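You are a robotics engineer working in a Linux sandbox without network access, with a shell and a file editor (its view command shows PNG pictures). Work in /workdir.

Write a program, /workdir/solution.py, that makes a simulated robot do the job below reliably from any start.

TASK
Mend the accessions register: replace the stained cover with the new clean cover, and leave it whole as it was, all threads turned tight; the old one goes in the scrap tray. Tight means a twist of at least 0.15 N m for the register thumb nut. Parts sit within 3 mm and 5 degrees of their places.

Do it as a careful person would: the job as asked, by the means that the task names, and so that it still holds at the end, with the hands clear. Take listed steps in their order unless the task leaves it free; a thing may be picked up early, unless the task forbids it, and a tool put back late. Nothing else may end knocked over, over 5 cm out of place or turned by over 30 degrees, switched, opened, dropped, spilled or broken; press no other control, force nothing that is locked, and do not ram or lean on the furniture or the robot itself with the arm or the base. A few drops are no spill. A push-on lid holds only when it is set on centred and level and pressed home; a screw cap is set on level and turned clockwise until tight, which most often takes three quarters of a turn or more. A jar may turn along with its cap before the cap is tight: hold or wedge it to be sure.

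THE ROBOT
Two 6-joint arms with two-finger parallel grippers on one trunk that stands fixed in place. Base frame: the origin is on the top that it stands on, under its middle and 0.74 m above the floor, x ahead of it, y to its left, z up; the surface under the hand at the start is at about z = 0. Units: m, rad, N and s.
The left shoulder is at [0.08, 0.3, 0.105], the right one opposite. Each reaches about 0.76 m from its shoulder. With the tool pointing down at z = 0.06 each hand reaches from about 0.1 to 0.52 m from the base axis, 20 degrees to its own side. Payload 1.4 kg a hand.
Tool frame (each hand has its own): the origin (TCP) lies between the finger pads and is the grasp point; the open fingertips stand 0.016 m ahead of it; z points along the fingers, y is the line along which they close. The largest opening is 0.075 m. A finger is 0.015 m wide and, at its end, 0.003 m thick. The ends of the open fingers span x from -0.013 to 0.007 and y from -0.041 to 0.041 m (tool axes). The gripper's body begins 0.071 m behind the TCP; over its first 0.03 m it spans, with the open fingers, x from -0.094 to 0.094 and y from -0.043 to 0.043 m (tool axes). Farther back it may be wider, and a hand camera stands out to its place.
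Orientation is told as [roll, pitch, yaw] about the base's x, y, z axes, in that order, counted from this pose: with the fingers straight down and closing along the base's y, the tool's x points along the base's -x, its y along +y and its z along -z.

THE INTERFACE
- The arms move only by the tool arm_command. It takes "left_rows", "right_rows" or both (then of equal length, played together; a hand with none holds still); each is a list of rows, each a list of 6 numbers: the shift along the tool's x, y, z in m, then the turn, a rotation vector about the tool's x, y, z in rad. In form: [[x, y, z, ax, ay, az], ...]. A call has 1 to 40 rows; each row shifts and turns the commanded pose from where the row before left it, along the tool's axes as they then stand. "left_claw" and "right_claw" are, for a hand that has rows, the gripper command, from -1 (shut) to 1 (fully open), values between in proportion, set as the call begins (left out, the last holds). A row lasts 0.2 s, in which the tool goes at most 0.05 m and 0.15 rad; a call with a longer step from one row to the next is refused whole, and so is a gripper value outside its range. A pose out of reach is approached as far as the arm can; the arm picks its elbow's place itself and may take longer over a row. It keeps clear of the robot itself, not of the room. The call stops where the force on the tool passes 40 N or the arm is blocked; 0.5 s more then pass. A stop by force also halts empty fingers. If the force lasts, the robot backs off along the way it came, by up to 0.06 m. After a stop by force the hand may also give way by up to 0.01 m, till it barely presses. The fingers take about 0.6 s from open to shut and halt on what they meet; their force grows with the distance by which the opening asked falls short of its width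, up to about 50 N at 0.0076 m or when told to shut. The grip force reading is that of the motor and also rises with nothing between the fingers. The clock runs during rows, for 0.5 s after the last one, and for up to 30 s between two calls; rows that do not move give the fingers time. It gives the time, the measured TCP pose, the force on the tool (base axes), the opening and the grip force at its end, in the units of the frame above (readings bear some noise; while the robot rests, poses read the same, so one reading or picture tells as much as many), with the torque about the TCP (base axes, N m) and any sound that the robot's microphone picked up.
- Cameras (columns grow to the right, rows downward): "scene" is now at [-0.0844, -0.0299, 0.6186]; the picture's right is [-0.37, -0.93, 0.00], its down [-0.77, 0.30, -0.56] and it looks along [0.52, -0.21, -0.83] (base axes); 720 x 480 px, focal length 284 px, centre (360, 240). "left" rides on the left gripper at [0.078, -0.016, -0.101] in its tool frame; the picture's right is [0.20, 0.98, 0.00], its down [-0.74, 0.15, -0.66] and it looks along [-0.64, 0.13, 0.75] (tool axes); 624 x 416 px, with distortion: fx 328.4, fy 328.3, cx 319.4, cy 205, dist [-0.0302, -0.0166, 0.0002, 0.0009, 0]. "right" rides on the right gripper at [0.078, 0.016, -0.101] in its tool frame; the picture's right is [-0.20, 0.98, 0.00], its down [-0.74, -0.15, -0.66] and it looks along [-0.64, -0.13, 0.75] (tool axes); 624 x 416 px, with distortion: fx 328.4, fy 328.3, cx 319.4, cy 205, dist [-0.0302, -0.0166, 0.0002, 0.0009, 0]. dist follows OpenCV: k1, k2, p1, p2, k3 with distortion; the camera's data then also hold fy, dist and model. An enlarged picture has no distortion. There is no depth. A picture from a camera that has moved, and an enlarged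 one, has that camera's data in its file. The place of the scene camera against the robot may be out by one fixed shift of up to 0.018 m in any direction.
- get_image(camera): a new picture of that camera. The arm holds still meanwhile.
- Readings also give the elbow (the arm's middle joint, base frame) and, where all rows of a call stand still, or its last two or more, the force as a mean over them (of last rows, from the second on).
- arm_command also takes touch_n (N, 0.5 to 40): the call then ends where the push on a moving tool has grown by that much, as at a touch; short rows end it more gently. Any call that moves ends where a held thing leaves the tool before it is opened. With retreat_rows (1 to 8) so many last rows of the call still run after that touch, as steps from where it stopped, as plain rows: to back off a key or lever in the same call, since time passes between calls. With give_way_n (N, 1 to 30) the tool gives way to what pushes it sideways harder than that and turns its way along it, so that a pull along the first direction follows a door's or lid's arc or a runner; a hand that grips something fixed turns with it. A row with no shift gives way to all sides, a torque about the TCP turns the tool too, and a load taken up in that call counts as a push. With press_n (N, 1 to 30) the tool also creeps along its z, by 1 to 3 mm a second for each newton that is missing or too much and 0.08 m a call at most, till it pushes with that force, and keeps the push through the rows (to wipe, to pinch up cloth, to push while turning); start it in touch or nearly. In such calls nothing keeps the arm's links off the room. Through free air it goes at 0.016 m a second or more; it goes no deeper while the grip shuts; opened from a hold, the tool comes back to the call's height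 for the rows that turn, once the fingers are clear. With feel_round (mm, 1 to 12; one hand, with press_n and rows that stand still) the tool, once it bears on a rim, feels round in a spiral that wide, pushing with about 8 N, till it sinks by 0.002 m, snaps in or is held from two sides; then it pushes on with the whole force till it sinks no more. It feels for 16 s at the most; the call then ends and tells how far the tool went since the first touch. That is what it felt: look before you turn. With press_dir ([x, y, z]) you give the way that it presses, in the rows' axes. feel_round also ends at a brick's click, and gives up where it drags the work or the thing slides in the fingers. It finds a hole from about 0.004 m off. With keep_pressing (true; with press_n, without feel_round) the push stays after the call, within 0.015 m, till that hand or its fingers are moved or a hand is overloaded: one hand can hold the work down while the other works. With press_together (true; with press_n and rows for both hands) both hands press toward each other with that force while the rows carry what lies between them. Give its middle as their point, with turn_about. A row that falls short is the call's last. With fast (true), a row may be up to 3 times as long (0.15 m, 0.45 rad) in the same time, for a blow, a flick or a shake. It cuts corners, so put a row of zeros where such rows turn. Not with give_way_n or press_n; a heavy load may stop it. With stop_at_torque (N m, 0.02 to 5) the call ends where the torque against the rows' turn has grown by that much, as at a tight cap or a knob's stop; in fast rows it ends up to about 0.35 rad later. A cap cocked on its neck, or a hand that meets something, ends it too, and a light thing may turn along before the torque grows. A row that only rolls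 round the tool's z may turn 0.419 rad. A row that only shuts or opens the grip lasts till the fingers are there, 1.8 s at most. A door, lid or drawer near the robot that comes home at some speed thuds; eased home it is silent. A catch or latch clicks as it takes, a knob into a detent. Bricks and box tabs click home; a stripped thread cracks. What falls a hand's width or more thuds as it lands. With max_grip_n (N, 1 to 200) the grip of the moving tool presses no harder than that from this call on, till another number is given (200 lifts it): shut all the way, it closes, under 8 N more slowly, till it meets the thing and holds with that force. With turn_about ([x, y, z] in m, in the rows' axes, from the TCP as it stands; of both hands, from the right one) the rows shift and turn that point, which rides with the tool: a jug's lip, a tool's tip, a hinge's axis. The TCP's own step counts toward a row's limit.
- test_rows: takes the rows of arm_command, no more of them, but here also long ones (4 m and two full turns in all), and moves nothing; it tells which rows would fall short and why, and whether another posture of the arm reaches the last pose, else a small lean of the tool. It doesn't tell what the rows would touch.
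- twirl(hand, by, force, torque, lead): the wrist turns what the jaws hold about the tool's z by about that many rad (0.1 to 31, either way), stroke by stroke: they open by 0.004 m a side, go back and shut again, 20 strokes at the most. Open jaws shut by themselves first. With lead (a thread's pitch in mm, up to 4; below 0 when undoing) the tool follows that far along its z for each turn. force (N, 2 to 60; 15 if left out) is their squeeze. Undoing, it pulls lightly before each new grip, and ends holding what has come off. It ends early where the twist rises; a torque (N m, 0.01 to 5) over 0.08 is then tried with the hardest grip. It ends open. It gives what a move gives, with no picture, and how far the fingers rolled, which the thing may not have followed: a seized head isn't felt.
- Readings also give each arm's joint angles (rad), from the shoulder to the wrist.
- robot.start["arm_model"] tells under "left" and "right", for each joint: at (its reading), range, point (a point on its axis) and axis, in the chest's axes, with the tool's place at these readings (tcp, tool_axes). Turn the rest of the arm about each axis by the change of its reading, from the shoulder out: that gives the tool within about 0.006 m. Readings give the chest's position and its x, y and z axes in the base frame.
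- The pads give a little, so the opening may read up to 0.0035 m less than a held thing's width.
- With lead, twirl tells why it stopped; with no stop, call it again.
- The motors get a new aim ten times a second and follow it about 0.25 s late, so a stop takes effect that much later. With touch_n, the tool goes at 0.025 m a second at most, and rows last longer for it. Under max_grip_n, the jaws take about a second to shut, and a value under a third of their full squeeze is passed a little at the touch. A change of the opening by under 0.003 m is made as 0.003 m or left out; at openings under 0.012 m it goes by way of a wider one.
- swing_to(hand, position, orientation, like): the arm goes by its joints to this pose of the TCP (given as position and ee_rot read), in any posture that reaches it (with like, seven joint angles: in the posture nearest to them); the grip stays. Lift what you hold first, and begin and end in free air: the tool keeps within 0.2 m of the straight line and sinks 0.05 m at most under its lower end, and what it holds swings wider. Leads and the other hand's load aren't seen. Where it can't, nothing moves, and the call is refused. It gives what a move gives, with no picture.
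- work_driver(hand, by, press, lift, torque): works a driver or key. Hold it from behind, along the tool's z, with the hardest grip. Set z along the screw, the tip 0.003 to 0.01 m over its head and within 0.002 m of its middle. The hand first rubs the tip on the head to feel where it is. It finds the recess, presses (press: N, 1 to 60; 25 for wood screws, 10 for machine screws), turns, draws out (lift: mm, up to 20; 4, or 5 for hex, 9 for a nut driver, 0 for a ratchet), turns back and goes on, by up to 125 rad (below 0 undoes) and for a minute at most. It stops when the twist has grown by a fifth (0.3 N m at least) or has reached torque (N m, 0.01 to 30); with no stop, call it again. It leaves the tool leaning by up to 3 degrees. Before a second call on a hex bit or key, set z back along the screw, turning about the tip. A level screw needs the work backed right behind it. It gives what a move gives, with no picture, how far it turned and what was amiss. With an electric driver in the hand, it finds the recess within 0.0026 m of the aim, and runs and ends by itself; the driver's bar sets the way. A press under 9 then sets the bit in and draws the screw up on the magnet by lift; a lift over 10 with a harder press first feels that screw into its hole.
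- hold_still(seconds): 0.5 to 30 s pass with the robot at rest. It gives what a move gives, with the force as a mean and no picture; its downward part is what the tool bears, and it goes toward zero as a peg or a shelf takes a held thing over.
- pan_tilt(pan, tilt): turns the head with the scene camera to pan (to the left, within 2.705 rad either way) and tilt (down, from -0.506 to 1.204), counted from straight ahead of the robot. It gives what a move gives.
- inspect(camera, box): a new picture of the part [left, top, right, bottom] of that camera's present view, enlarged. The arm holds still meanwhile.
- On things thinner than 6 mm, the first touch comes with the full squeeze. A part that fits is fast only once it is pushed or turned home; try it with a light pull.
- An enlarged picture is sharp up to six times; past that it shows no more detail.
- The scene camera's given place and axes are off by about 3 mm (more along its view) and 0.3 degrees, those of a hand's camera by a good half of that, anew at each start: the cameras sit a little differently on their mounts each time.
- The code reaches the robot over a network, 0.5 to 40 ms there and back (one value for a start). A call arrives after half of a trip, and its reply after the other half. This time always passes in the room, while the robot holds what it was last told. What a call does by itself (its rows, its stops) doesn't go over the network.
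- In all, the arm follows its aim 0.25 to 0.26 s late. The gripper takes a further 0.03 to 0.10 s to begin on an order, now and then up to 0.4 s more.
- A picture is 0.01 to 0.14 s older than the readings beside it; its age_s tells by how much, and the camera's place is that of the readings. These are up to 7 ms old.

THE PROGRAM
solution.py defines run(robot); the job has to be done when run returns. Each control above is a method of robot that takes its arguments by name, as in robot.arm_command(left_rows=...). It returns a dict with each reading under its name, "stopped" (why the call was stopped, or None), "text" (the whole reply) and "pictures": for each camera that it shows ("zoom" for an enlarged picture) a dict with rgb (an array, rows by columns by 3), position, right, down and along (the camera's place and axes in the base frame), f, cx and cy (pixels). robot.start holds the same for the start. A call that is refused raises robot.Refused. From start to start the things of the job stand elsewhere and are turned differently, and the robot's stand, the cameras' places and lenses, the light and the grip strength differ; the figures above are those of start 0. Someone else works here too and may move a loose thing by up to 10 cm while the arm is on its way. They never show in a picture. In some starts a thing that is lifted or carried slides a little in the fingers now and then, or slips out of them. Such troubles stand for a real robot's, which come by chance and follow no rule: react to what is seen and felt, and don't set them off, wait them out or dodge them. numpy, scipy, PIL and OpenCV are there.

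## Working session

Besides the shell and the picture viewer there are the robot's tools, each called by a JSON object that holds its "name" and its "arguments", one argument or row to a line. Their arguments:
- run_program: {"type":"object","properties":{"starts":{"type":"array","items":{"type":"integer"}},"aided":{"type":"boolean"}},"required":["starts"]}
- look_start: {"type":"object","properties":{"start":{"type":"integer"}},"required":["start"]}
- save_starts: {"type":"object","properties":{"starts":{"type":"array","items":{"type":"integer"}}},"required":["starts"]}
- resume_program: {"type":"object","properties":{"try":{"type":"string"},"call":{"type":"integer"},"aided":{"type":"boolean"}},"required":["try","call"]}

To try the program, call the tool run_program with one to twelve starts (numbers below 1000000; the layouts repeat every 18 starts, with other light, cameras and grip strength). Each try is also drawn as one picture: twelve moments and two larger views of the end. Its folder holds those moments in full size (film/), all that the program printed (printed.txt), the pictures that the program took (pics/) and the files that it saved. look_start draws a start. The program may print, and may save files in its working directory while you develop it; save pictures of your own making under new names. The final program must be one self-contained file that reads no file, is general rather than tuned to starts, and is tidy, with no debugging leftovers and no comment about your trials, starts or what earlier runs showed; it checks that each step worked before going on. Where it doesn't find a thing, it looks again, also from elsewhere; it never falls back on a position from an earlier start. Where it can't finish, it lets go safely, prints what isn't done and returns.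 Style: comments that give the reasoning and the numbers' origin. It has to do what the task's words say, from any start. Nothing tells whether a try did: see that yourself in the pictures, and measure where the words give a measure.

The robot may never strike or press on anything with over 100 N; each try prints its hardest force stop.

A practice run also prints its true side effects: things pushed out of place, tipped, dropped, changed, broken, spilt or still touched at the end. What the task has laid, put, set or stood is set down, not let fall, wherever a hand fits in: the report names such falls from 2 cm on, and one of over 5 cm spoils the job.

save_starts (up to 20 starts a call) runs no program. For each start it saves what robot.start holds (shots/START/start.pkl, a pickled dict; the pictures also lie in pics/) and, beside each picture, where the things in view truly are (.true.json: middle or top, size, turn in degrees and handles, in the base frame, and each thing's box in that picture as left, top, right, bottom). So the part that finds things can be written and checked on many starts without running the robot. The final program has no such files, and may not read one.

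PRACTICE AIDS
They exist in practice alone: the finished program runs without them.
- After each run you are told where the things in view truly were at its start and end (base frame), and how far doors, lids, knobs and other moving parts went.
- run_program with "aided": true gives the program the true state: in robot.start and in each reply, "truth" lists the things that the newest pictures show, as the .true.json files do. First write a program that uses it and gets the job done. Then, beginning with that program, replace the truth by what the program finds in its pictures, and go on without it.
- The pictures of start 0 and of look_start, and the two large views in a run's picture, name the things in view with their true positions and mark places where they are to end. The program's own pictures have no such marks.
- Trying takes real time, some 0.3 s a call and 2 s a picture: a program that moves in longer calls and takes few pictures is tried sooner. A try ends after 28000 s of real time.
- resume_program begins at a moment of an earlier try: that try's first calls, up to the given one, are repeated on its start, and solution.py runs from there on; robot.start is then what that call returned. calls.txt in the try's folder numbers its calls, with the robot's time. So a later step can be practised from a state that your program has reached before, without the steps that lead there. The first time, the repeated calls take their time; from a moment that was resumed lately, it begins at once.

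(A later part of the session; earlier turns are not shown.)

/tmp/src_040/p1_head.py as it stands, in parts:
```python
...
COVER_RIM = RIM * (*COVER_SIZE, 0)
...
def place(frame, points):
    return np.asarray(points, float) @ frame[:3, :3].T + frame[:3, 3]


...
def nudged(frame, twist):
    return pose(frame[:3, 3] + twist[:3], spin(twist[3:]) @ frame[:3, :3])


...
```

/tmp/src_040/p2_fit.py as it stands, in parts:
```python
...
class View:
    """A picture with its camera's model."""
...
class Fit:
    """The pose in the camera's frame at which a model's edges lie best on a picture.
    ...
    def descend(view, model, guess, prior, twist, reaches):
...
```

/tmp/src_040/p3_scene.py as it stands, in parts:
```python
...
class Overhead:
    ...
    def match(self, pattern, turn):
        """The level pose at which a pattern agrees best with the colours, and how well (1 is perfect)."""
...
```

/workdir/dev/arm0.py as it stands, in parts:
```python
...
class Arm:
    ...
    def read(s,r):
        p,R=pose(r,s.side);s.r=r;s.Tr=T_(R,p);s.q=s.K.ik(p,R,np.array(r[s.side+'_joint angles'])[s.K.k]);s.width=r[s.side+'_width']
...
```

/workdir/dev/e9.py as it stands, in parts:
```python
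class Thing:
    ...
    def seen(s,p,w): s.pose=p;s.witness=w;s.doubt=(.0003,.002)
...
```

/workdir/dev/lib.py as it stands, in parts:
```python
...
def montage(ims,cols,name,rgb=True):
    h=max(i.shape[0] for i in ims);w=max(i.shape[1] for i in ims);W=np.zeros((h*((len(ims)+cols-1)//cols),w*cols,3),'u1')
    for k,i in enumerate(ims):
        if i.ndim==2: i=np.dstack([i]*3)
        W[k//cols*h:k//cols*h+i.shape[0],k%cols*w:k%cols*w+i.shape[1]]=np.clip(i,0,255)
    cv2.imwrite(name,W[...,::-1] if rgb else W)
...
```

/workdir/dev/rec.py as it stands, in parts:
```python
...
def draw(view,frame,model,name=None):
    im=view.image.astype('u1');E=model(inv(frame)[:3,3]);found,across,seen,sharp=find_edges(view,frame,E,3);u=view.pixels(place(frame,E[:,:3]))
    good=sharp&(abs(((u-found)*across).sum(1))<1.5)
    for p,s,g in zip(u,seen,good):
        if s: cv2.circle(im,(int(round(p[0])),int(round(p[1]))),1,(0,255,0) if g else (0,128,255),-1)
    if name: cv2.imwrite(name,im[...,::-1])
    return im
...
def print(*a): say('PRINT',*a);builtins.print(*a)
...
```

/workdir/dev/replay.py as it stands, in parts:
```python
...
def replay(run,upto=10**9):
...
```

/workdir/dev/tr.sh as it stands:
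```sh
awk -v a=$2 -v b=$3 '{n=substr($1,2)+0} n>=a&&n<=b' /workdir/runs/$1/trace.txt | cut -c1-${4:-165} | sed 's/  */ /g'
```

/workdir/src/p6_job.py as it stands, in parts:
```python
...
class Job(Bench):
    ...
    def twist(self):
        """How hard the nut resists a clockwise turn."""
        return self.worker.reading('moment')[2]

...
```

{"name": "run_program", "arguments": {
  "starts": [6,13,124,3,4,7,11,17],
  "aided": true
}}

```text
start 6: the program ran to its end; ended at 1457 s after 668 calls; force stops 1, the hardest at 40 N; side effects: none; picture: runs/041_start6/film.png
truly, at the start (base frame, m): accessions register middle [0.367, 0.085, 0.023], turned -131.0 degrees; clean cover middle [0.313, 0.432, 0.007], turned -46.0 degrees; register thumb nut middle [0.395, 0.181, 0.042], turned -131.0 degrees; register thumb nut middle [0.458, 0.126, 0.042], turned -131.0 degrees; stained cover middle [0.367, 0.085, 0.029], turned -131.0 degrees; scrap tray top [0.34, -0.23, 0.004], turned -90.0 degrees; scrap tray middle [0.34, -0.23, 0.012], turned -90.0 degrees; register leaflet middle [0.614, 0.13, 0.133], turned -90.0 degrees
truly, at the end (base frame, m): accessions register middle [0.366, 0.088, 0.023], turned -130.0 degrees; clean cover middle [0.366, 0.089, 0.029], turned -130.0 degrees; register thumb nut middle [0.392, 0.185, 0.042], turned 158.0 degrees; register thumb nut middle [0.456, 0.131, 0.042], turned 138.0 degrees; stained cover middle [0.335, -0.244, 0.011], turned -91.0 degrees; scrap tray top [0.34, -0.23, 0.004], turned -90.0 degrees; scrap tray middle [0.34, -0.23, 0.012], turned -90.0 degrees; register leaflet middle [0.614, 0.13, 0.133], turned -90.0 degrees
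Trouble: the thumb nut has slipped or was stopped on its way
Trouble: the clean cover has slipped or was stopped on its way
Trouble: the clean cover has slipped or was stopped on its way

start 13: the program ran to its end; ended at 759 s after 362 calls; force stops 0; side effects: none; picture: runs/041_start13/film.png
truly, at the start (base frame, m): accessions register middle [0.374, 0.127, 0.023], turned -144.0 degrees; clean cover middle [0.52, 0.396, 0.007], turned -168.0 degrees; register thumb nut middle [0.423, 0.215, 0.042], turned -144.0 degrees; register thumb nut middle [0.472, 0.147, 0.042], turned -144.0 degrees; stained cover middle [0.374, 0.127, 0.029], turned -144.0 degrees; scrap tray top [0.184, -0.085, 0.004], turned -135.0 degrees; scrap tray middle [0.184, -0.085, 0.012], turned -135.0 degrees; register leaflet middle [0.632, -0.024, 0.133], turned -135.0 degrees
truly, at the end (base frame, m): accessions register middle [0.376, 0.125, 0.023], turned -145.0 degrees; clean cover middle [0.375, 0.119, 0.041], turned -144.0 degrees; register thumb nut middle [0.321, 0.244, 0.007], turned -67.0 degrees; register thumb nut middle [0.267, 0.261, 0.007], turned -58.0 degrees; stained cover middle [0.185, -0.091, 0.011], turned -135.0 degrees; scrap tray top [0.184, -0.085, 0.004], turned -135.0 degrees; register leaflet middle [0.632, -0.024, 0.133], turned -135.0 degrees; scrap tray middle [0.184, -0.085, 0.012], turned -135.0 degrees
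Trouble: the stained cover has slipped or was stopped on its way
Trouble: the stained cover has slipped or was stopped on its way
Trouble: the clean cover has slipped or was stopped on its way
Trouble: the clean cover is not where it was
Trouble: the clean cover is not where it was
Trouble: the clean cover is not where it was
Trouble: the clean cover is not where it was
Trouble: the clean cover is not where it was
Trouble: the clean cover is not where it was
Trouble: the clean cover is not where it was
eback (most recent call last):
  File "solution.py", line 2210, in run
    try: go()
    def go(): whole()
  File "solution.py", line 2232, in whole
    return stages([step(n) for n in 'find_things draw_near_new_cover take_nuts_off scrap_old_cover fit_new_cover put_nuts_on tighten_in_turn check_all
  File "solution.py", line 2205, in stages
  File "solution.py", line 2230, in f
    if not j.attempt(getattr(j,name)): j.free_hands();raise Exception('gave up '+name)
Exception: gave up fit_new_cover

start 124: the program ran to its end; ended at 1351 s after 630 calls; force stops 0; side effects: none; picture: runs/041_start124/film.png
truly, at the start (base frame, m): accessions register middle [0.367, 0.05, 0.023], turned -113.0 degrees; clean cover middle [0.301, 0.319, 0.007], turned -41.0 degrees; register thumb nut middle [0.364, 0.15, 0.042], turned -113.0 degrees; register thumb nut middle [0.442, 0.117, 0.042], turned -113.0 degrees; stained cover middle [0.367, 0.05, 0.029], turned -113.0 degrees; scrap tray top [0.34, -0.28, 0.004], turned -90.0 degrees; scrap tray middle [0.34, -0.28, 0.012], turned -90.0 degrees; register leaflet middle [0.604, 0.173, 0.133], turned -89.0 degrees
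truly, at the end (base frame, m): accessions register middle [0.368, 0.052, 0.023], turned -115.0 degrees; clean cover middle [0.367, 0.053, 0.029], turned -115.0 degrees; register thumb nut middle [0.368, 0.152, 0.042], turned 177.0 degrees; register thumb nut middle [0.444, 0.117, 0.042], turned 40.0 degrees; stained cover middle [0.344, -0.28, 0.011], turned 91.0 degrees; scrap tray top [0.34, -0.28, 0.004], turned -90.0 degrees; scrap tray middle [0.34, -0.28, 0.012], turned -90.0 degrees; register leaflet middle [0.604, 0.173, 0.133], turned -89.0 degrees
Trouble: the thumb nut has slipped or was stopped on its way
Trouble: the stained cover has slipped or was stopped on its way
Trouble: the thumb nut has slipped

start 3: the program ran to its end; ended at 1446 s after 714 calls; force stops 0; side effects: none; picture: runs/041_start3/film.png
truly, at the start (base frame, m): accessions register middle [0.353, 0.006, 0.023], turned -73.0 degrees; clean cover middle [0.283, 0.262, 0.007], turned 1.0 degrees; register thumb nut middle [0.287, 0.081, 0.042], turned -73.0 degrees; register thumb nut middle [0.367, 0.105, 0.042], turned -73.0 degrees; stained cover middle [0.353, 0.006, 0.029], turned -73.0 degrees; scrap tray top [0.34, -0.28, 0.004], turned -90.0 degrees; scrap tray middle [0.34, -0.28, 0.012], turned -90.0 degrees; register leaflet middle [0.587, 0.104, 0.133], turned -86.0 degrees
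truly, at the end (base frame, m): accessions register middle [0.34, 0.014, 0.023], turned -90.0 degrees; clean cover middle [0.342, 0.014, 0.029], turned -90.0 degrees; register thumb nut middle [0.298, 0.105, 0.042], turned -77.0 degrees; register thumb nut middle [0.382, 0.105, 0.042], turned -156.0 degrees; stained cover middle [0.344, -0.29, 0.011], turned -90.0 degrees; scrap tray top [0.34, -0.28, 0.004], turned -90.0 degrees; scrap tray middle [0.34, -0.28, 0.012], turned -90.0 degrees; register leaflet middle [0.587, 0.104, 0.133], turned -86.0 degrees
Trouble: the stained cover has slipped or was stopped on its way
Trouble: the right hand cannot reach
Trouble: the thumb nut has slipped or was stopped on its way
Trouble: the jaws missed a thumb nut

start 4: the program ran to its end; ended at 1265 s after 625 calls; force stops 0; side effects: none; picture: runs/041_start4/film.png
truly, at the start (base frame, m): accessions register middle [0.262, 0.052, 0.023], turned -84.0 degrees; clean cover middle [0.272, 0.339, 0.007], turned -108.0 degrees; register thumb nut middle [0.21, 0.138, 0.042], turned -84.0 degrees; register thumb nut middle [0.294, 0.147, 0.042], turned -84.0 degrees; stained cover middle [0.262, 0.052, 0.029], turned -84.0 degrees; scrap tray top [0.34, -0.28, 0.004], turned -90.0 degrees; scrap tray middle [0.34, -0.28, 0.012], turned -90.0 degrees; register leaflet middle [0.571, 0.113, 0.133], turned -89.0 degrees
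truly, at the end (base frame, m): accessions register middle [0.262, 0.049, 0.023], turned -85.0 degrees; clean cover middle [0.263, 0.048, 0.029], turned -85.0 degrees; register thumb nut middle [0.212, 0.136, 0.042], turned 77.0 degrees; register thumb nut middle [0.296, 0.143, 0.042], turned -4.0 degrees; stained cover middle [0.338, -0.279, 0.011], turned 91.0 degrees; scrap tray top [0.34, -0.28, 0.004], turned -90.0 degrees; scrap tray middle [0.34, -0.28, 0.012], turned -90.0 degrees; register leaflet middle [0.571, 0.113, 0.133], turned -89.0 degrees
Trouble: the thumb nut has slipped or was stopped on its way
Trouble: the stained cover has slipped or was stopped on its way
Trouble: the clean cover has slipped or was stopped on its way
Trouble: the clean cover has slipped or was stopped on its way

start 7: the program ran to its end; ended at 767 s after 353 calls; force stops 0; side effects: none; picture: runs/041_start7/film.png
truly, at the start (base frame, m): accessions register middle [0.337, 0.006, 0.023], turned -91.0 degrees; clean cover middle [0.326, 0.267, 0.007], turned -173.0 degrees; register thumb nut middle [0.297, 0.098, 0.042], turned -91.0 degrees; register thumb nut middle [0.381, 0.096, 0.042], turned -91.0 degrees; stained cover middle [0.337, 0.006, 0.029], turned -91.0 degrees; scrap tray top [0.34, -0.28, 0.004], turned -90.0 degrees; scrap tray middle [0.34, -0.28, 0.012], turned -90.0 degrees; register leaflet middle [0.608, 0.055, 0.133], turned -90.0 degrees
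truly, at the end (base frame, m): accessions register middle [0.337, 0.005, 0.023], turned -92.0 degrees; clean cover middle [0.332, 0.011, 0.042], turned -110.0 degrees; register thumb nut middle [0.218, 0.095, 0.007], turned 24.0 degrees; register thumb nut middle [0.402, 0.153, 0.007], turned 19.0 degrees; stained cover middle [0.344, -0.296, 0.011], turned -90.0 degrees; scrap tray top [0.34, -0.28, 0.004], turned -90.0 degrees; scrap tray middle [0.34, -0.28, 0.012], turned -90.0 degrees; register leaflet middle [0.608, 0.055, 0.133], turned -90.0 degrees
Trouble: the stained cover has slipped or was stopped on its way
Trouble: the clean cover has slipped or was stopped on its way
Trouble: the register cannot be found
Trouble: the register cannot be found
Trouble: the register cannot be found
Trouble: the register cannot be found
Trouble: the register cannot be found
Trouble: the register cannot be found
Trouble: the register cannot be found
eback (most recent call last):
  File "solution.py", line 2210, in run
    try: go()
    def go(): whole()
  File "solution.py", line 2232, in whole
    return stages([step(n) for n in 'find_things draw_near_new_cover take_nuts_off scrap_old_cover fit_new_cover put_nuts_on tighten_in_turn check_all
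  File "solution.py", line 2205, in stages
  File "solution.py", line 2230, in f
    if not j.attempt(getattr(j,name)): j.free_hands();raise Exception('gave up '+name)
Exception: gave up fit_new_cover

start 11: the program ran to its end; ended at 493 s after 218 calls; force stops 0; side effects: none; picture: runs/041_start11/film.png
truly, at the start (base frame, m): accessions register middle [0.302, 0.085, 0.023], turned -86.0 degrees; clean cover middle [0.256, 0.389, 0.007], turned -99.0 degrees; register thumb nut middle [0.253, 0.173, 0.042], turned -86.0 degrees; register thumb nut middle [0.336, 0.179, 0.042], turned -86.0 degrees; stained cover middle [0.302, 0.085, 0.029], turned -86.0 degrees; scrap tray top [0.34, -0.18, 0.004], turned -90.0 degrees; scrap tray middle [0.34, -0.18, 0.012], turned -90.0 degrees; register leaflet middle [0.59, 0.088, 0.133], turned -91.0 degrees
truly, at the end (base frame, m): accessions register middle [0.301, 0.085, 0.023], turned -86.0 degrees; clean cover middle [0.256, 0.389, 0.007], turned -99.0 degrees; register thumb nut middle [0.252, 0.173, 0.042], turned -85.0 degrees; register thumb nut middle [0.336, 0.179, 0.042], turned -86.0 degrees; stained cover middle [0.301, 0.085, 0.029], turned -86.0 degrees; scrap tray top [0.34, -0.18, 0.004], turned -90.0 degrees; scrap tray middle [0.34, -0.18, 0.012], turned -90.0 degrees; register leaflet middle [0.59, 0.088, 0.133], turned -91.0 degrees
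Trouble: the jaws missed a thumb nut
Trouble: the jaws missed a thumb nut
Trouble: the jaws missed a thumb nut
Trouble: the jaws missed a thumb nut
Trouble: the jaws missed a thumb nut
Trouble: the jaws missed a thumb nut
Trouble: the jaws missed a thumb nut
Trouble: the jaws missed a thumb nut
eback (most recent call last):
  File "solution.py", line 2210, in run
    try: go()
    def go(): whole()
  File "solution.py", line 2232, in whole
    return stages([step(n) for n in 'find_things draw_near_new_cover take_nuts_off scrap_old_cover fit_new_cover put_nuts_on tighten_in_turn check_all
  File "solution.py", line 2205, in stages
  File "solution.py", line 2230, in f
    if not j.attempt(getattr(j,name)): j.free_hands();raise Exception('gave up '+name)
Exception: gave up take_nuts_off

start 17: the program ran to its end; ended at 1218 s after 551 calls; force stops 0; side effects: none; picture: runs/041_start17/film.png
truly, at the start (base frame, m): accessions register middle [0.36, 0.19, 0.023], turned 172.0 degrees; clean cover middle [0.531, 0.451, 0.007], turned -113.0 degrees; register thumb nut middle [0.456, 0.219, 0.042], turned 172.0 degrees; register thumb nut middle [0.445, 0.136, 0.042], turned 172.0 degrees; stained cover middle [0.36, 0.19, 0.029], turned 172.0 degrees; scrap tray top [0.184, -0.085, 0.004], turned -135.0 degrees; scrap tray middle [0.184, -0.085, 0.012], turned -135.0 degrees; register leaflet middle [0.706, 0.079, 0.133], turned -129.0 degrees
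truly, at the end (base frame, m): accessions register middle [0.363, 0.191, 0.023], turned 172.0 degrees; clean cover middle [0.364, 0.192, 0.029], turned 171.0 degrees; register thumb nut middle [0.459, 0.219, 0.042], turned 50.0 degrees; register thumb nut middle [0.447, 0.136, 0.042], turned -174.0 degrees; stained cover middle [0.176, -0.091, 0.011], turned -134.0 degrees; scrap tray top [0.184, -0.085, 0.004], turned -135.0 degrees; scrap tray middle [0.184, -0.085, 0.012], turned -135.0 degrees
Trouble: the clean cover has slipped or was stopped on its way
Trouble: the thumb nut has slipped or was stopped on its way
```

```bash
cd /workdir && bash dev/tr.sh 041_start11 0 62; python - <<'E'
import pickle,numpy as np
D=pickle.load(open('runs/041_start11/log.pkl','rb'));L=D['log']
print([(e['n'],e['r']['left_width'],e['r']['left_gripper_force'],e['kw'].get('max_grip_n')) for e in L[:60] if e['kw'].get('left_claw',1)<-.9])
E
```

```text
[0 0] fit <lambda> FAIL 128 0.000 [0.9 2.3 1.1] [-0.1 0. 0.1]
[0 0] fit <lambda> FAIL 138 0.000 [-2.1 -0.1 2.6] [0.1 0.1 0.2]
[0 0] ===== find_things
[0 0] > survey 
[1 5] mv l 19 tcp [261.3 301.7 273.6] miss [-1.3 1.6 -0.8] [-3 -3 4 2 6 -2] w 74.900 F [ 1.1 -0.4 3.1] Mz -0.020
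[2 10] mv r 19 tcp [ 257.6 -301.7 270.6] miss [-4.9 -1.8 -3.8] [-5 -2 10 17 4 -2] w 74.900 F [0.9 0.4 3.2] Mz 0.040
[5 11] fit register_edges OK 309 0.830 [ 1.7 -4.1 -3.2] [-0.5 -0.7 -1.3]
[6 11] fit cover_edges OK 382 1.000 [-1. -0.1 4.7] [-0.1 -0.5 -0.7]
[7 16] CHECKPOINT find_things call 7
[7 16] ===== draw_near_new_cover
[7 16] > draw_near clean cover
[8 17] CHECKPOINT draw_near_new_cover call 8
[8 17] ===== take_nuts_off
[8 17] > reach_nut 0
[8 17] > hold
[8 17] > release
[10 24] mv r 24 tcp [299.4 29.8 113.1] miss [4.4 6.9 1.1] [ 1 6 -18 -19 3 16] w 74.900 F [-4.1 -5.5 -3.1] Mz -0.060
[11 24] fit register_edges OK 176 0.470 [ 7.6 13.3 4.6] [-3.4 0.2 4.3]
[13 35] mv r 16 tcp [293.7 -13.4 76. ] miss [-0. -2.8 -3.5] [-2 11 -3 11 8 -4] w 0.000 F [3.7 2.9 0.7] Mz 0.030
[14 36] mv r 3 tcp [293.6 -10.7 52. ] miss [ 0.1 -0.1 0.7] [ 2 1 -6 8 5 -2] w 0.000 F [-0.1 -0.1 2.3] Mz -0.010
[15 38] mv r 5 T tcp [292.9 -11.7 41.4] miss [-0.7 -1.1 7.1] [ -7 -12 -9 23 -15 0] w 0.000 F [ 0.9 -1. 8.2] Mz 0.060
[16 40] > approach left register 0.052
[18 45] mv l 14 tcp [240.9 170.6 106.4] miss [ 0.4 -0.4 -1.4] [-5 -1 6 -9 -9 -5] w 52.200 F [1.8 0.7 0.9] Mz -0.030
[19 45] fit register_edges OK 156 0.640 [ 3. -2.1 -14.5] [ 1.3 -0.6 -0.5]
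[20 47] mv l 1 tcp [239.6 171.3 73.9] miss [-1.1 0.1 -2.1] [ 0 3 6 -4 -4 -4] w 52.200 F [ 3.4 -2.4 0.2] Mz 0.030
[21 47] fit register_edges OK 123 0.460 [ 1.1 -1.2 -0.4] [ 0. 0.2 -0.3]
[22 49] mv l 2 tcp [241. 170.8 59.2] miss [ 0.8 -0.7 1.4] [ 1 4 -9 7 1 1] w 52.200 F [ 0.1 -2.2 0.6] Mz -0.050
[22 49] > unscrew 0
[23 52] mv l 8 F tcp [243.8 171.5 58.5] miss [0. 0.3 0.7] [-2 -5 1 1 -1 -3] w 52.200 F [ 1.2 -3.1 1.2] Mz 0.030
[24 52] fit register_edges FAIL 53 0.000 [-0.2 -0.3 2.2] [-0.1 -0.4 -0.3]
[25 55] PRINT Trouble: the jaws missed a thumb nut
[25 55] > start_afresh
[27 58] mv l 3 tcp [244.1 171.4 86. ] miss [ 0.4 0.1 -0.2] [-1 1 0 -1 0 -1] w 51.400 F [-1.3 -0.5 -3.3] Mz 0.050
[27 58] > release
[29 62] mv r 4 tcp [293.7 -12.4 85.9] miss [ 0.6 0. -0.4] [ 0 -2 4 -6 2 -1] w 0.000 F [-0.5 0. -2. ] Mz -0.030
[29 62] > survey 
[30 69] mv l 25 tcp [273.2 297.1 271.5] miss [-1.2 -0. 1.6] [ 8 -4 -3 3 11 3] w 51.400 F [ 0.3 -1.5 -3. ] Mz -0.050
[31 74] mv r 16 tcp [ 252.7 -300.5 267.7] miss [ 0.4 -1.3 0.1] [-21 -4 3 -6 -20 -16] w 0.000 F [-0.2 0.4 -2.4] Mz -0.020
[34 75] fit register_edges OK 309 0.830 [ 2.6 -4.9 2.8] [-0.6 -0.7 -1.3]
[35 75] fit cover_edges OK 378 1.000 [2.9 0.6 4.4] [-0.1 0.2 0.6]
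[35 75] > reach_nut 0
[35 75] > hold
[35 75] > release
[37 86] mv r 24 tcp [295.3 25. 112.4] miss [0.5 2.1 0.4] [ -1 -3 2 -10 -5 7] w 74.900 F [-3.8 -5.1 -2.2] Mz 0.020
[38 86] fit register_edges OK 226 0.880 [8.2 4.5 4.1] [-0.2 -0.8 1. ]
[40 97] mv r 16 tcp [292.1 -5.9 75.4] miss [-1.5 -1.7 -4. ] [ 0 3 12 -5 1 -5] w 0.000 F [ 3.4 2.7 -0.1] Mz 0.020
[41 98] mv r 3 tcp [292.9 -4.1 50.9] miss [-0.6 0.3 -0.4] [ 1 3 -2 3 -1 1] w 0.000 F [0.4 0.6 1.1] Mz 0.040
[42 100] mv r 5 T tcp [292.5 -5.4 41.6] miss [-1. -1. 7.2] [ -5 -12 -11 25 -10 1] w 0.000 F [ 0.9 -0.8 9.1] Mz 0.030
[43 102] > approach left register 0.052
[45 107] mv l 13 tcp [238.9 176.2 108.7] miss [-0.9 -0.7 0.9] [ 5 -4 0 1 -3 -9] w 51.400 F [1.5 0.9 2.2] Mz -0.050
[46 107] fit register_edges OK 132 0.450 [-6.2 2.2 0.4] [-0.1 -0.2 0.3]
[47 109] mv l 2 tcp [240. 173.2 74.6] miss [ 0.2 -0.6 -1.4] [ 0 4 2 -5 -1 5] w 51.400 F [1. 2.1 1.7] Mz -0.030
[48 109] fit register_edges OK 129 0.490 [ 0.2 -1.1 -0. ] [ 0.1 0.3 -0.1]
[49 111] mv l 2 tcp [239. 174. 59.] miss [0.1 0.1 1.2] [-2 -5 -1 2 -2 -1] w 51.400 F [1.5 0.9 1.9] Mz -0.030
[49 111] > unscrew 0
[50 114] mv l 9 F tcp [242.1 173.7 57.6] miss [-0.4 0.2 -0.2] [ 4 -4 4 -3 5 3] w 51.400 F [ 0.5 -2.4 1.6] Mz 0.010
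[51 114] fit register_edges FAIL 49 0.000 [-0.5 -0.6 2.1] [-0.1 -0.4 -0.3]
[52 117] PRINT Trouble: the jaws missed a thumb nut
[52 117] > start_afresh
[54 120] mv l 3 tcp [242.4 174.3 86. ] miss [ 0.1 0.4 -0.3] [-3 4 -2 3 -1 -3] w 51.800 F [-0.6 -1.2 -2.3] Mz 0.030
[54 120] > release
[56 124] mv r 4 tcp [293. -6.1 85.1] miss [ 0.5 -0.7 -1.2] [-3 6 -3 4 -1 -2] w 0.000 F [-0.9 1. -3.2] Mz -0.020
[56 124] > survey 
[57 131] mv l 25 tcp [272.5 303.8 272.3] miss [-2.4 3.7 3. ] [-12 -13 -2 1 3 -15] w 51.800 F [ 0.7 -1.7 -2.8] Mz -0.030
[58 136] mv r 17 tcp [ 253.4 -305.1 267.9] miss [ 0.7 -1.9 0.5] [-20 -6 5 -9 -15 -17] w 0.000 F [ 0.4 2.3 -2. ] Mz -0.010
[61 137] fit register_edges OK 309 0.830 [ 2.6 -4.8 2.8] [-0.5 -0.7 -1.3]
[62 137] fit cover_edges OK 383 1.000 [2.9 0.6 4.3] [-0.1 -0.5 -0.7]
[62 137] > reach_nut 0
[62 137] > hold
[62 137] > release
 File "solution.py", line 2210, in run
 try: go()
 def go(): whole()
 File "solution.py", line 2232, in whole
 return stages([step(n) for n in 'find_things draw_near_new_cover take_nuts_off scrap_old_cover fit_new_cover put_nuts_on tighten_in_turn check_all
 File "solution.py", line 2205, in stages
 File "solution.py", line 2230, in f
 if not j.attempt(getattr(j,name)): j.free_hands();raise Exception('gave up '+name)
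Exception: gave up take_nuts_off
 File "solution.py", line 2210, in run
 try: go()
 def go(): whole()
 File "solution.py", line 2232, in whole
 return stages([step(n) for n in 'find_things draw_near_new_cover take_nuts_off scrap_old_cover fit_new_cover put_nuts_on tighten_in_turn check_all
 File "solution.py", line 2205, in stages
 File "solution.py", line 2230, in f
 if not j.attempt(getattr(j,name)): j.free_hands();raise Exception('gave up '+name)
Exception: gave up take_nuts_off
[(25, 0.0007, 0.0, 30), (52, 0.0, 0.0, 30)]
```

```bash
cd /workdir && cat dev/m.py | head -30; python dev/m.py 041_start11 11 19 21 24 46 48
```

```text
import sys,cv2,numpy as np
run=sys.argv[1];ns=sys.argv[2:];ims=[cv2.resize(cv2.imread(f'/workdir/runs/{run}/f{int(n):03d}.jpg'),(624,416)) for n in ns]
for i,n in zip(ims,ns): cv2.putText(i,n,(5,20),0,.7,(255,255,0),2)
if len(ims)%2: ims.append(0*ims[0])
cv2.imwrite('/workdir/tmp/m.png',np.vstack([np.hstack(ims[k:k+2]) for k in range(0,len(ims),2)]))
```

View /workdir/tmp/m.png

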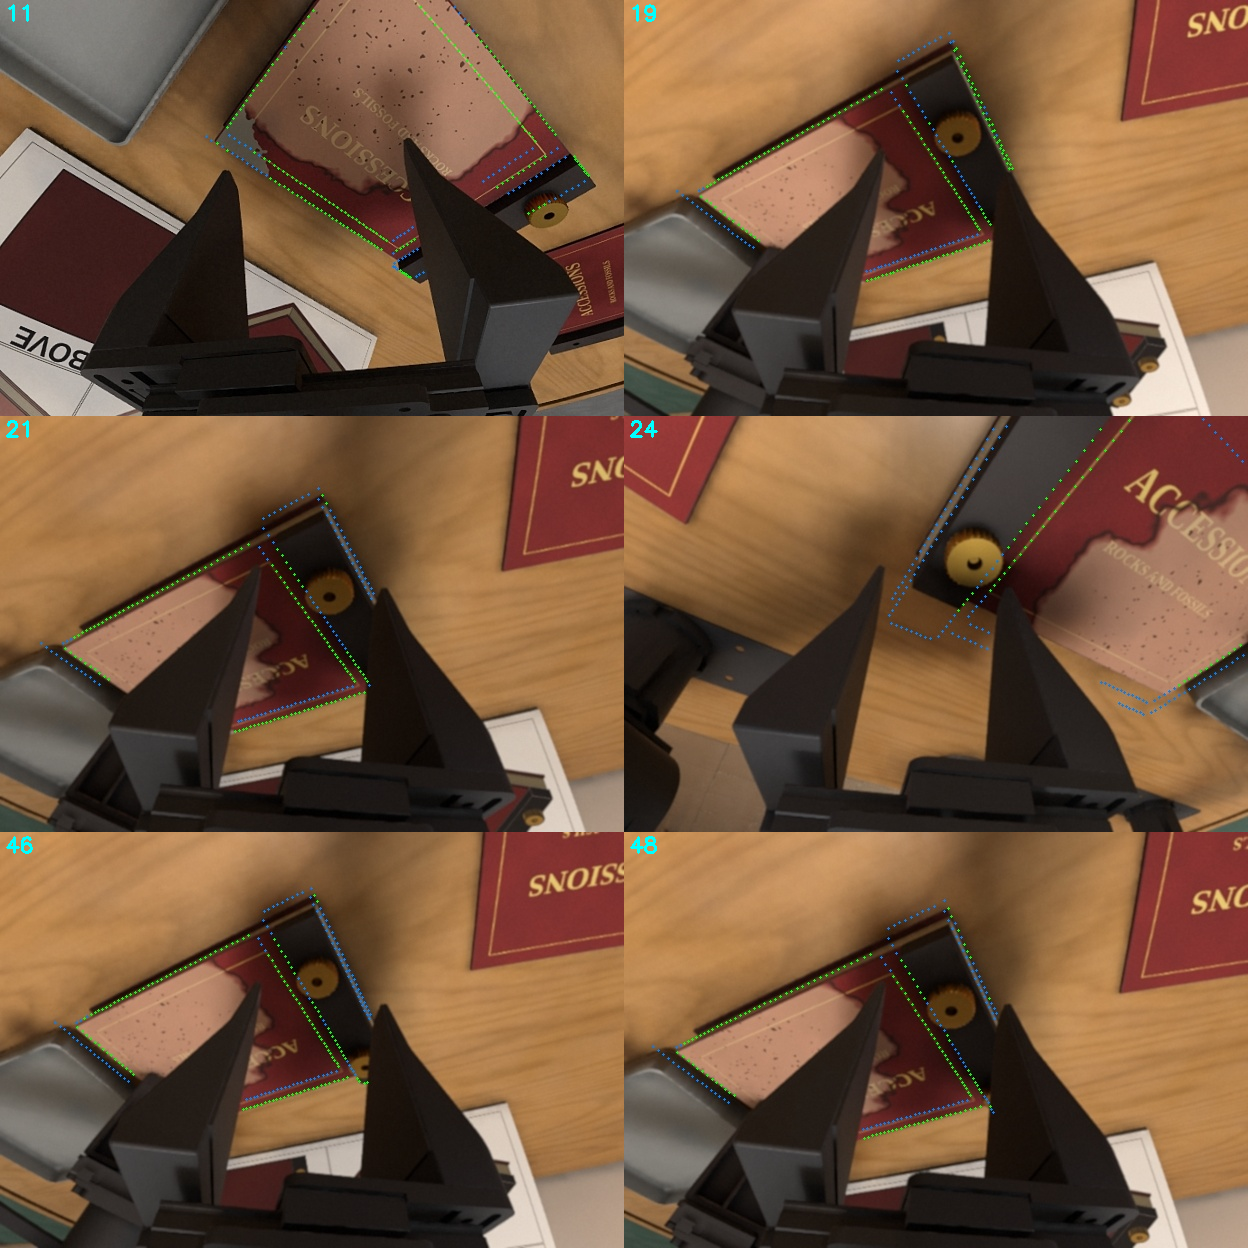

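```bash
cd /workdir && nproc && ls dev && cat dev/lib.py && ls -la runs/041_start11/log.pkl && python - <<'E'
import glob,re,numpy as np
# share of accepted fits by model
from collections import defaultdict
D=defaultdict(list)
for f in sorted(glob.glob('runs/03[3-9]*/trace.txt')+glob.glob('runs/04*/trace.txt')):
    if '041_start11/' in f: continue
    for l in open(f):
        m=re.match(r'\[(\d+) \d+\] fit (\w+) OK (\d+) (\S+)',l)
        if m: D[m[2]].append((float(m[4]),int(m[3]),f[5:-10],m[1]))
for k,v in D.items():
    s=np.array([x[0] for x in v]);print(k,len(s),np.percentile(s,[1,5,10,25,50]))
print([x for x in D['register_edges'] if x[0]<.6 and x[1]>100])
E
```

```text
2
a1.py
a2.py
a3.py
a4.py
a5.py
a6.py
a7.py
a8.py
arm0.py
att.py
att2.py
base0.py
cov.py
e1.py
e10.py
e11.py
e12.py
e13.py
e14.py
e15.py
e2.py
e3.py
e4.py
e5.py
e6.py
e7.py
e8.py
e9.py
ed.py
fing.py
fitlib.py
g.sh
hub.py
lib.py
m.py
mk.sh
mk0.sh
nutpeaks.py
nutsee.py
nutset.py
plan.py
plan2.py
plot.py
rec.py
replay.py
restvis.py
share.py
square.py
square2.py
t1.py
t10.py
t11.py
t12.py
t2.py
t3.py
t4.py
t5.py
t6.py
t7.py
t8.py
t9.py
tr.sh
vis0.py
import glob,pickle,time,json,os,sys
exec(''.join(open(f).read() for f in sorted(glob.glob('/workdir/src/p*.py'))))
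np.set_printoptions(precision=3,suppress=True,linewidth=200)
def loadlog(run): return pickle.load(open(f'/workdir/runs/{run}/log.pkl','rb'))
def shot(s): return pickle.load(open(f'/workdir/shots/{s}/start.pkl','rb'))
def shot_truth(s): return json.load(open(glob.glob(f'/workdir/shots/{s}/pics/*scene*.true.json')[0]))['things']
def tpose(things,name): return [level([*t['centre'][:2],t['foot_top_z'][0]],np.radians(t['yaw'])) for t in things if t['name']==name and 'centre' in t]
def montage(ims,cols,name,rgb=True):
    h=max(i.shape[0] for i in ims);w=max(i.shape[1] for i in ims);W=np.zeros((h*((len(ims)+cols-1)//cols),w*cols,3),'u1')
    for k,i in enumerate(ims):
        if i.ndim==2: i=np.dstack([i]*3)
        W[k//cols*h:k//cols*h+i.shape[0],k%cols*w:k%cols*w+i.shape[1]]=np.clip(i,0,255)
    cv2.imwrite(name,W[...,::-1] if rgb else W)
def draw(view,frame,model,name=None):
    im=view.image.astype('u1');E=model(inv(frame)[:3,3]);found,across,seen,sharp=find_edges(view,frame,E,3);u=view.pixels(place(frame,E[:,:3]))
    good=sharp&(abs(((u-found)*across).sum(1))<1.5)
    for p,s,g in zip(u,seen,good):
        if s: cv2.circle(im,(int(round(p[0])),int(round(p[1]))),1,(0,255,0) if g else (0,128,255),-1)
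    if name: cv2.imwrite(name,im[...,::-1])
    return im
class R: pass
-rw-r--r-- 1 agent agent 53117349 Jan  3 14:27 runs/041_start11/log.pkl
register_edges 2477 [0.48  0.54  0.586 0.69  0.78 ]
cover_edges 922 [0.44   0.5705 0.7    0.76   0.82  ]
nut_edges 757 [0.45  0.558 0.636 0.75  0.85 ]
page_edges 110 [0.5927 0.64   0.66   0.75   0.87  ]
[(0.57, 161, '035_start108', '19'), (0.57, 175, '035_start108', '86'), (0.58, 179, '035_start108', '90'), (0.59, 181, '035_start108', '94'), (0.57, 178, '035_start108', '98'), (0.58, 181, '035_start108', '102'), (0.59, 182, '035_start108', '106'), (0.55, 176, '035_start108', '110'), (0.55, 176, '035_start108', '114'), (0.55, 172, '035_start108', '118'), (0.54, 177, '035_start108', '122'), (0.56, 152, '035_start109', '24'), (0.52, 145, '035_start109', '28'), (0.54, 147, '035_start109', '32'), (0.54, 146, '035_start109', '36'), (0.52, 151, '035_start109', '40'), (0.56, 150, '035_start109', '44'), (0.54, 161, '035_start109', '49'), (0.53, 160, '035_start109', '53'), (0.54, 161, '035_start109', '57'), (0.55, 161, '035_start109', '61'), (0.58, 170, '035_start109', '200'), (0.53, 149, '035_start111', '19'), (0.54, 117, '035_start111', '24'), (0.54, 117, '035_start111', '28'), (0.48, 112, '035_start111', '32'), (0.52, 117, '035_start111', '36'), (0.48, 112, '035_start111', '40'), (0.47, 113, '035_start111', '45'), (0.48, 113, '035_start111', '49'), (0.48, 111, '035_start111', '54'), (0.48, 112, '035_start111', '58'), (0.49, 114, '035_start111', '62'), (0.51, 159, '035_start111', '86'), (0.52, 162, '035_start111', '90'), (0.51, 161, '035_start111', '94'), (0.5, 155, '035_start111', '98'), (0.5, 158, '035_start111', '102'), (0.5, 158, '035_start111', '106'), (0.51, 161, '035_start111', '110'), (0.5, 158, '035_start111', '114'), (0.47, 153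, '035_start111', '118'), (0.5, 160, '035_start111', '122'), (0.59, 153, '035_start112', '106'), (0.58, 152, '035_start112', '127'), (0.59, 154, '035_start112', '131'), (0.55, 133, '035_start118', '38'), (0.55, 118, '035_start118', '40'), (0.55, 135, '035_start118', '65'), (0.53, 112, '035_start118', '67'), (0.59, 143, '035_start118', '92'), (0.53, 114, '035_start118', '94'), (0.55, 164, '035_start118', '154'), (0.59, 174, '035_start118', '159'), (0.56, 168, '035_start118', '163'), (0.57, 164, '035_start118', '167'), (0.56, 170, '035_start118', '171'), (0.54, 162, '035_start118', '175'), (0.54, 161, '035_start118', '179'), (0.56, 166, '035_start118', '183'), (0.55, 164, '035_start118', '187'), (0.55, 164, '035_start118', '191'), (0.52, 154, '035_start118', '220'), (0.59, 160, '035_start118', '222'), (0.5, 104, '035_start118', '392'), (0.51, 171, '035_start24', '19'), (0.56, 165, '035_start24', '21'), (0.54, 171, '035_start24', '59'), (0.55, 160, '035_start24', '61'), (0.59, 135, '035_start24', '70'), (0.56, 129, '035_start24', '74'), (0.57, 134, '035_start24', '78'), (0.57, 126, '035_start24', '82'), (0.57, 134, '035_start24', '86'), (0.55, 132, '035_start24', '90'), (0.52, 125, '035_start24', '94'), (0.54, 131, '035_start24', '99'), (0.56, 169, '035_start24', '118'), (0.59, 114, '035_start24', '201'), (0.59, 153, '036_start110', '115'), (0.57, 150, '036_start110', '119'), (0.57, 152, '036_start110', '123'), (0.57, 151, '036_start110', '127'), (0.57, 151, '036_start110', '131'), (0.56, 151, '036_start110', '135'), (0.55, 149, '036_start110', '139'), (0.58, 161, '036_start115', '152'), (0.59, 167, '036_start120', '31'), (0.59, 122, '036_start120', '107'), (0.59, 175, '036_start120', '156'), (0.57, 180, '037_start9', '18'), (0.56, 142, '037_start9', '23'), (0.54, 134, '037_start9',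 '28'), (0.54, 136, '037_start9', '32'), (0.53, 133, '037_start9', '36'), (0.54, 136, '037_start9', '40'), (0.56, 142, '037_start9', '44'), (0.56, 144, '037_start9', '48'), (0.56, 147, '037_start9', '52'), (0.55, 149, '037_start9', '56'), (0.56, 146, '037_start9', '63'), (0.57, 180, '038_start9', '18'), (0.55, 147, '038_start9', '23'), (0.54, 144, '038_start9', '27'), (0.54, 147, '038_start9', '31'), (0.53, 143, '038_start9', '35'), (0.54, 145, '038_start9', '39'), (0.54, 145, '038_start9', '43'), (0.54, 150, '038_start9', '47'), (0.56, 150, '038_start9', '51'), (0.54, 152, '038_start9', '55'), (0.55, 149, '038_start9', '62'), (0.58, 182, '039_start9', '18'), (0.58, 172, '039_start9', '20'), (0.57, 145, '039_start9', '23'), (0.54, 145, '039_start9', '27'), (0.55, 140, '039_start9', '31'), (0.52, 139, '039_start9', '35'), (0.54, 143, '039_start9', '39'), (0.56, 148, '039_start9', '43'), (0.55, 147, '039_start9', '47'), (0.55, 150, '039_start9', '51'), (0.55, 152, '039_start9', '55'), (0.56, 148, '039_start9', '62'), (0.55, 149, '040_start1', '24'), (0.56, 158, '040_start1', '29'), (0.55, 156, '040_start1', '33'), (0.54, 159, '040_start1', '37'), (0.55, 161, '040_start1', '41'), (0.55, 163, '040_start1', '45'), (0.54, 161, '040_start1', '49'), (0.56, 168, '040_start1', '53'), (0.52, 163, '040_start1', '57'), (0.54, 166, '040_start1', '61'), (0.59, 156, '040_start110', '129'), (0.56, 151, '040_start110', '133'), (0.57, 150, '040_start110', '137'), (0.55, 149, '040_start110', '141'), (0.44, 122, '040_start122', '282'), (0.56, 111, '040_start122', '284'), (0.58, 112, '040_start13', '103'), (0.48, 162, '040_start6', '19'), (0.55, 152, '040_start6', '21'), (0.56, 176, '040_start6', '26'), (0.52, 183, '040_start6', '30'), (0.54, 171, '040_start6', '34'), (0.49, 162, '040_start6',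 '38'), (0.49, 168, '040_start6', '42'), (0.51, 173, '040_start6', '48'), (0.47, 163, '040_start6', '52'), (0.47, 160, '040_start6', '56'), (0.46, 167, '040_start6', '60'), (0.44, 161, '040_start6', '64'), (0.58, 187, '040_start9', '20'), (0.58, 171, '040_start9', '22'), (0.55, 147, '040_start9', '25'), (0.53, 137, '040_start9', '30'), (0.54, 143, '040_start9', '34'), (0.52, 139, '040_start9', '38'), (0.55, 146, '040_start9', '42'), (0.53, 146, '040_start9', '46'), (0.56, 150, '040_start9', '50'), (0.54, 146, '040_start9', '54'), (0.55, 155, '040_start9', '58'), (0.55, 149, '040_start9', '65'), (0.51, 177, '041_start13', '40'), (0.58, 169, '041_start13', '42'), (0.57, 114, '041_start13', '105'), (0.58, 157, '041_start3', '20'), (0.59, 129, '041_start3', '64'), (0.51, 157, '041_start3', '89'), (0.5, 155, '041_start3', '93'), (0.52, 158, '041_start3', '97'), (0.5, 158, '041_start3', '101'), (0.5, 156, '041_start3', '105'), (0.52, 158, '041_start3', '109'), (0.53, 163, '041_start3', '113'), (0.51, 159, '041_start3', '117'), (0.49, 157, '041_start3', '121'), (0.48, 156, '041_start3', '125'), (0.59, 159, '041_start4', '120'), (0.59, 159, '041_start4', '128'), (0.5, 114, '041_start4', '192'), (0.5, 166, '041_start6', '20'), (0.57, 153, '041_start6', '22'), (0.57, 181, '041_start6', '25'), (0.55, 179, '041_start6', '29'), (0.56, 170, '041_start6', '33'), (0.54, 164, '041_start6', '37'), (0.48, 170, '041_start6', '41'), (0.48, 168, '041_start6', '45'), (0.5, 166, '041_start6', '49'), (0.46, 158, '041_start6', '53'), (0.47, 153, '041_start6', '57'), (0.44, 154, '041_start6', '61'), (0.59, 179, '041_start6', '97'), (0.59, 190, '041_start6', '138'), (0.56, 165, '041_start7', '154'), (0.58, 171, '041_start7', '184')]
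```

```bash
cd /workdir && cat dev/replay.py; df -h /workdir | tail -1; ls runs | grep -E "^03[3-9]|^04" | tr '\n' ' '
```

```text
# replays a run's log through that run's own solution.py, collecting every fit
import pickle,sys,os,re,numpy as np
def replay(run,upto=10**9):
    src=open(f'/workdir/runs/{run}/solution.py').read().split('# ======== development only')[0];G={};exec(src,G)
    L=pickle.load(open(f'/workdir/runs/{run}/log.pkl','rb'));fits=[]
    class End(Exception): pass
    class Rb:
        start=L['start'];i=0;Refused=type('Refused',(Exception,),{})
        def __getattr__(s,name):
            def f(**kw):
                while s.i<len(L['log']) and L['log'][s.i]['name']=='hold_still' and name!='hold_still': s.i+=1
                if s.i>=len(L['log']) or s.i>upto: raise End
                e=L['log'][s.i];s.i+=1;assert e['name']==name,(s.i,e['name'],name);return e['r']
            return f
    rb=Rb();_f=G['Fit'].__init__
    def f2(s,view,model,guess,doubt,tries=1):
        _f(s,view,model,guess,doubt,tries)
        if model.__name__!='<lambda>':
            fr=sys._getframe();names=[]
            while fr and len(names)<6: names.append(fr.f_code.co_name);fr=fr.f_back
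            fits.append(dict(run=run,n=rb.i,by='<'.join(names[1:5]),view={**vars(view),'image':view.image.astype('u1'),'hidden':view.hidden.copy()},model=model.__name__,guess=guess,doubt=doubt,tries=tries,pose=s.pose,twist=s.twist,matched=s.matched,share=s.share,ok=s.convincing))
    G['Fit'].__init__=f2
    try: G['run'](rb)
    except End: pass
    except AssertionError as e: print('diverged',run,e)
    return fits
if __name__=='__main__':
    for run in sys.argv[1:]:
        f=replay(run);pickle.dump(f,open(f'/workdir/tmp/fits_{run}.pkl','wb'));print(run,len(f),f[-1]['n'])
/dev/vda        252G   16G   66G  20% /
034_start28 034_start31 035_start108 035_start109 035_start111 035_start112 035_start118 035_start24 036_start110 036_start113 036_start115 036_start119 036_start120 036_start121 036_start122 036_start123 036_start124 036_start125 037_start0 037_start2 037_start9 038_start0 038_start2 038_start9 039_start0 039_start14 039_start2 039_start9 040_start1 040_start110 040_start122 040_start124 040_start125 040_start13 040_start6 040_start9 041_start11 041_start124 041_start13 041_start17 041_start3 041_start4 041_start6 041_start7 
```

```bash
cd /workdir && cat > dev/wide.py <<'E'
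import sys,pickle,os;sys.path.insert(0,'/workdir/dev');from replay import replay
from multiprocessing import Pool
import builtins
def one(a):
    run,upto=a
    try: f=[x for x in replay(run,upto) if x['tries']>=20 and x['model']!='nut_edges']
    except Exception as e: print(run,'ERR',repr(e)[:80]);return []
    return f
runs=sorted(r for r in os.listdir('/workdir/runs') if r[:3] in('034','035','036','039','040','041'))
full={'036_start110','036_start113','036_start115','036_start119','036_start120','036_start121'}
with Pool(2) as p: R=sum(p.map(one,[(r,330 if r in full else 45) for r in runs],1),[])
pickle.dump(R,open('/workdir/tmp/wide.pkl','wb'));print(len(R))
E
time OMP_NUM_THREADS=1 OPENBLAS_NUM_THREADS=1 python dev/wide.py 2>&1 | grep -v Trouble | tail
```

```text
159
real	4m6.423s
user	6m57.409s
sys	0m7.353s
```

```bash
cd /workdir && cat > dev/wide2.py <<'E'
exec(open('/workdir/dev/lib.py').read())
from multiprocessing import Pool
R=pickle.load(open('/workdir/tmp/wide.pkl','rb'))
def mk(x):
    v=View.__new__(View);v.__dict__.update(x['view']);v.image=v.image.astype('f4');return v
def dist(a,b): return norm(place(a,COVER_RIM)-place(b,COVER_RIM),axis=1).max()
def one(x):
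    v=mk(x);m=globals()[x['model']];t=time.time();f=Fit(v,m,x['guess'],x['doubt'],150);t=time.time()-t
    g=Fit(v,m,x['guess'],x['doubt'],x['tries'])
    return f.pose,f.merit,f.share,f.twist@inv(x['doubt'])@f.twist,g.merit,g.share,dist(f.pose,g.pose),t,np.sqrt(np.diag(x['doubt']))
if __name__=='__main__':
    with Pool(2) as p: O=p.map(one,R)
    for x,o in zip(R,O):
        x['ref'],x['refmerit'],x['refshare']=o[:3]
        if o[6]>.003 or o[2]<.45 or o[3]>16: print(x['run'],x['n'],x['model'],'best %.0f %.2f chi %.0f | got %.0f %.2f off %.1f mm'%(o[1],o[2],o[3],o[4],o[5],o[6]*1e3),(o[8]*1e3).round())
    print('time/try',np.mean([o[7] for o in O])/150,'chi2',np.percentile([o[3] for o in O],[25,50,75,90,97]))
    pickle.dump(R,open('/workdir/tmp/wide.pkl','wb'))
E
time OMP_NUM_THREADS=1 OPENBLAS_NUM_THREADS=1 python dev/wide2.py
```

```text
034_start31 17 cover_edges best 242 1.00 chi 7 | got 99 0.30 off 12.2 mm [ 9.  7.  6.  6. 36. 40.]
034_start31 17 cover_edges best 241 1.00 chi 8 | got 81 0.20 off 15.6 mm [ 9.  7.  6.  5. 32. 36.]
036_start113 186 cover_edges best 19 0.02 chi 0 | got 19 0.02 off 0.0 mm [ 8.  4.  6.  6. 37. 23.]
036_start120 16 cover_edges best 161 0.87 chi 22 | got 161 0.87 off 0.0 mm [ 7.  6.  4.  6. 25. 30.]
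036_start121 26 cover_edges best 218 0.99 chi 24 | got 218 0.99 off 0.0 mm [ 6.  5.  4.  4. 24. 26.]
036_start122 11 register_edges best 154 0.73 chi 3 | got 131 0.37 off 10.7 mm [17. 15. 12. 41. 42. 43.]
040_start122 11 register_edges best 157 0.77 chi 3 | got 131 0.36 off 10.7 mm [17. 15. 12. 41. 42. 43.]
040_start125 21 cover_edges best 26 0.11 chi 2 | got 25 0.14 off 7.1 mm [ 7.  5.  5.  4. 25. 29.]
040_start125 21 cover_edges best 187 0.99 chi 32 | got 187 0.99 off 0.0 mm [ 9.  7.  6.  5. 32. 36.]
040_start13 26 cover_edges best 211 0.98 chi 23 | got 211 0.98 off 0.0 mm [ 6.  5.  4.  4. 24. 26.]
041_start11 11 register_edges best 202 0.88 chi 6 | got 152 0.47 off 10.6 mm [17. 15. 13. 41. 43. 43.]
041_start11 46 register_edges best 124 0.45 chi 3 | got 124 0.45 off 0.0 mm [ 4.  4.  3.  8. 17. 19.]
time/try 0.03163598065606203 chi2 [ 1.226  2.088  3.748  5.946 10.373]
real	7m13.161s
user	12m19.185s
sys	0m0.839s
```

```bash
cd /workdir && cat > /tmp/t.py <<'E'
exec(open('/workdir/dev/wide2.py').read().split('def one')[0])
x=[x for x in R if x['run']=='041_start11' and x['n'] in(18,19)][0];v=mk(x);m=register_edges
print(np.sqrt(np.diag(x['doubt']))*1e3)
starts=np.random.default_rng(1).multivariate_normal(np.zeros(6),x['doubt']*1.5,300)
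res=[Fit.descend(v,m,x['guess'],inv(x['doubt']),t,[20,14,10,7,5,3,3]) for t in starts]
res.sort(key=lambda r:-r[0]);seen=[];ims=[]
for r in res:
    p=nudged(x['guess'],r[1])
    for s in seen:
        if dist(s[0],p)<.003: s[1]+=1;break
    else: seen.append([p,1,r])
for p,n,r in seen[:6]:
    print(n,round(r[0]),len(r[3]),len(r[4]),(r[1]*1e3).round(),'chi',round(r[1]@inv(x['doubt'])@r[1],1));ims.append(draw(v,p,m))
montage(ims[:4],2,'/workdir/tmp/m.png')
E
OMP_NUM_THREADS=1 python /tmp/t.py
```

```text
[16.035 15.682 10.973 41.055 38.602 39.436]
70 148 156 244 [  3.  -2. -15.  23. -10.  -9.] chi 5.5
3 146 174 239 [  7.   1.   9.  25.  -4. -11.] chi 2.7
15 134 146 231 [ 9.  6. -7. 18. -8. -8.] chi 5.8
37 129 156 241 [  4.  -1. -10.  33. -21. -18.] chi 5.4
5 126 149 246 [  1.  -4. -19.  -7.   6.  -0.] chi 6.0
1 112 135 244 [ -0.   5.   8.  38. -29. -27.] chi 5.1
```

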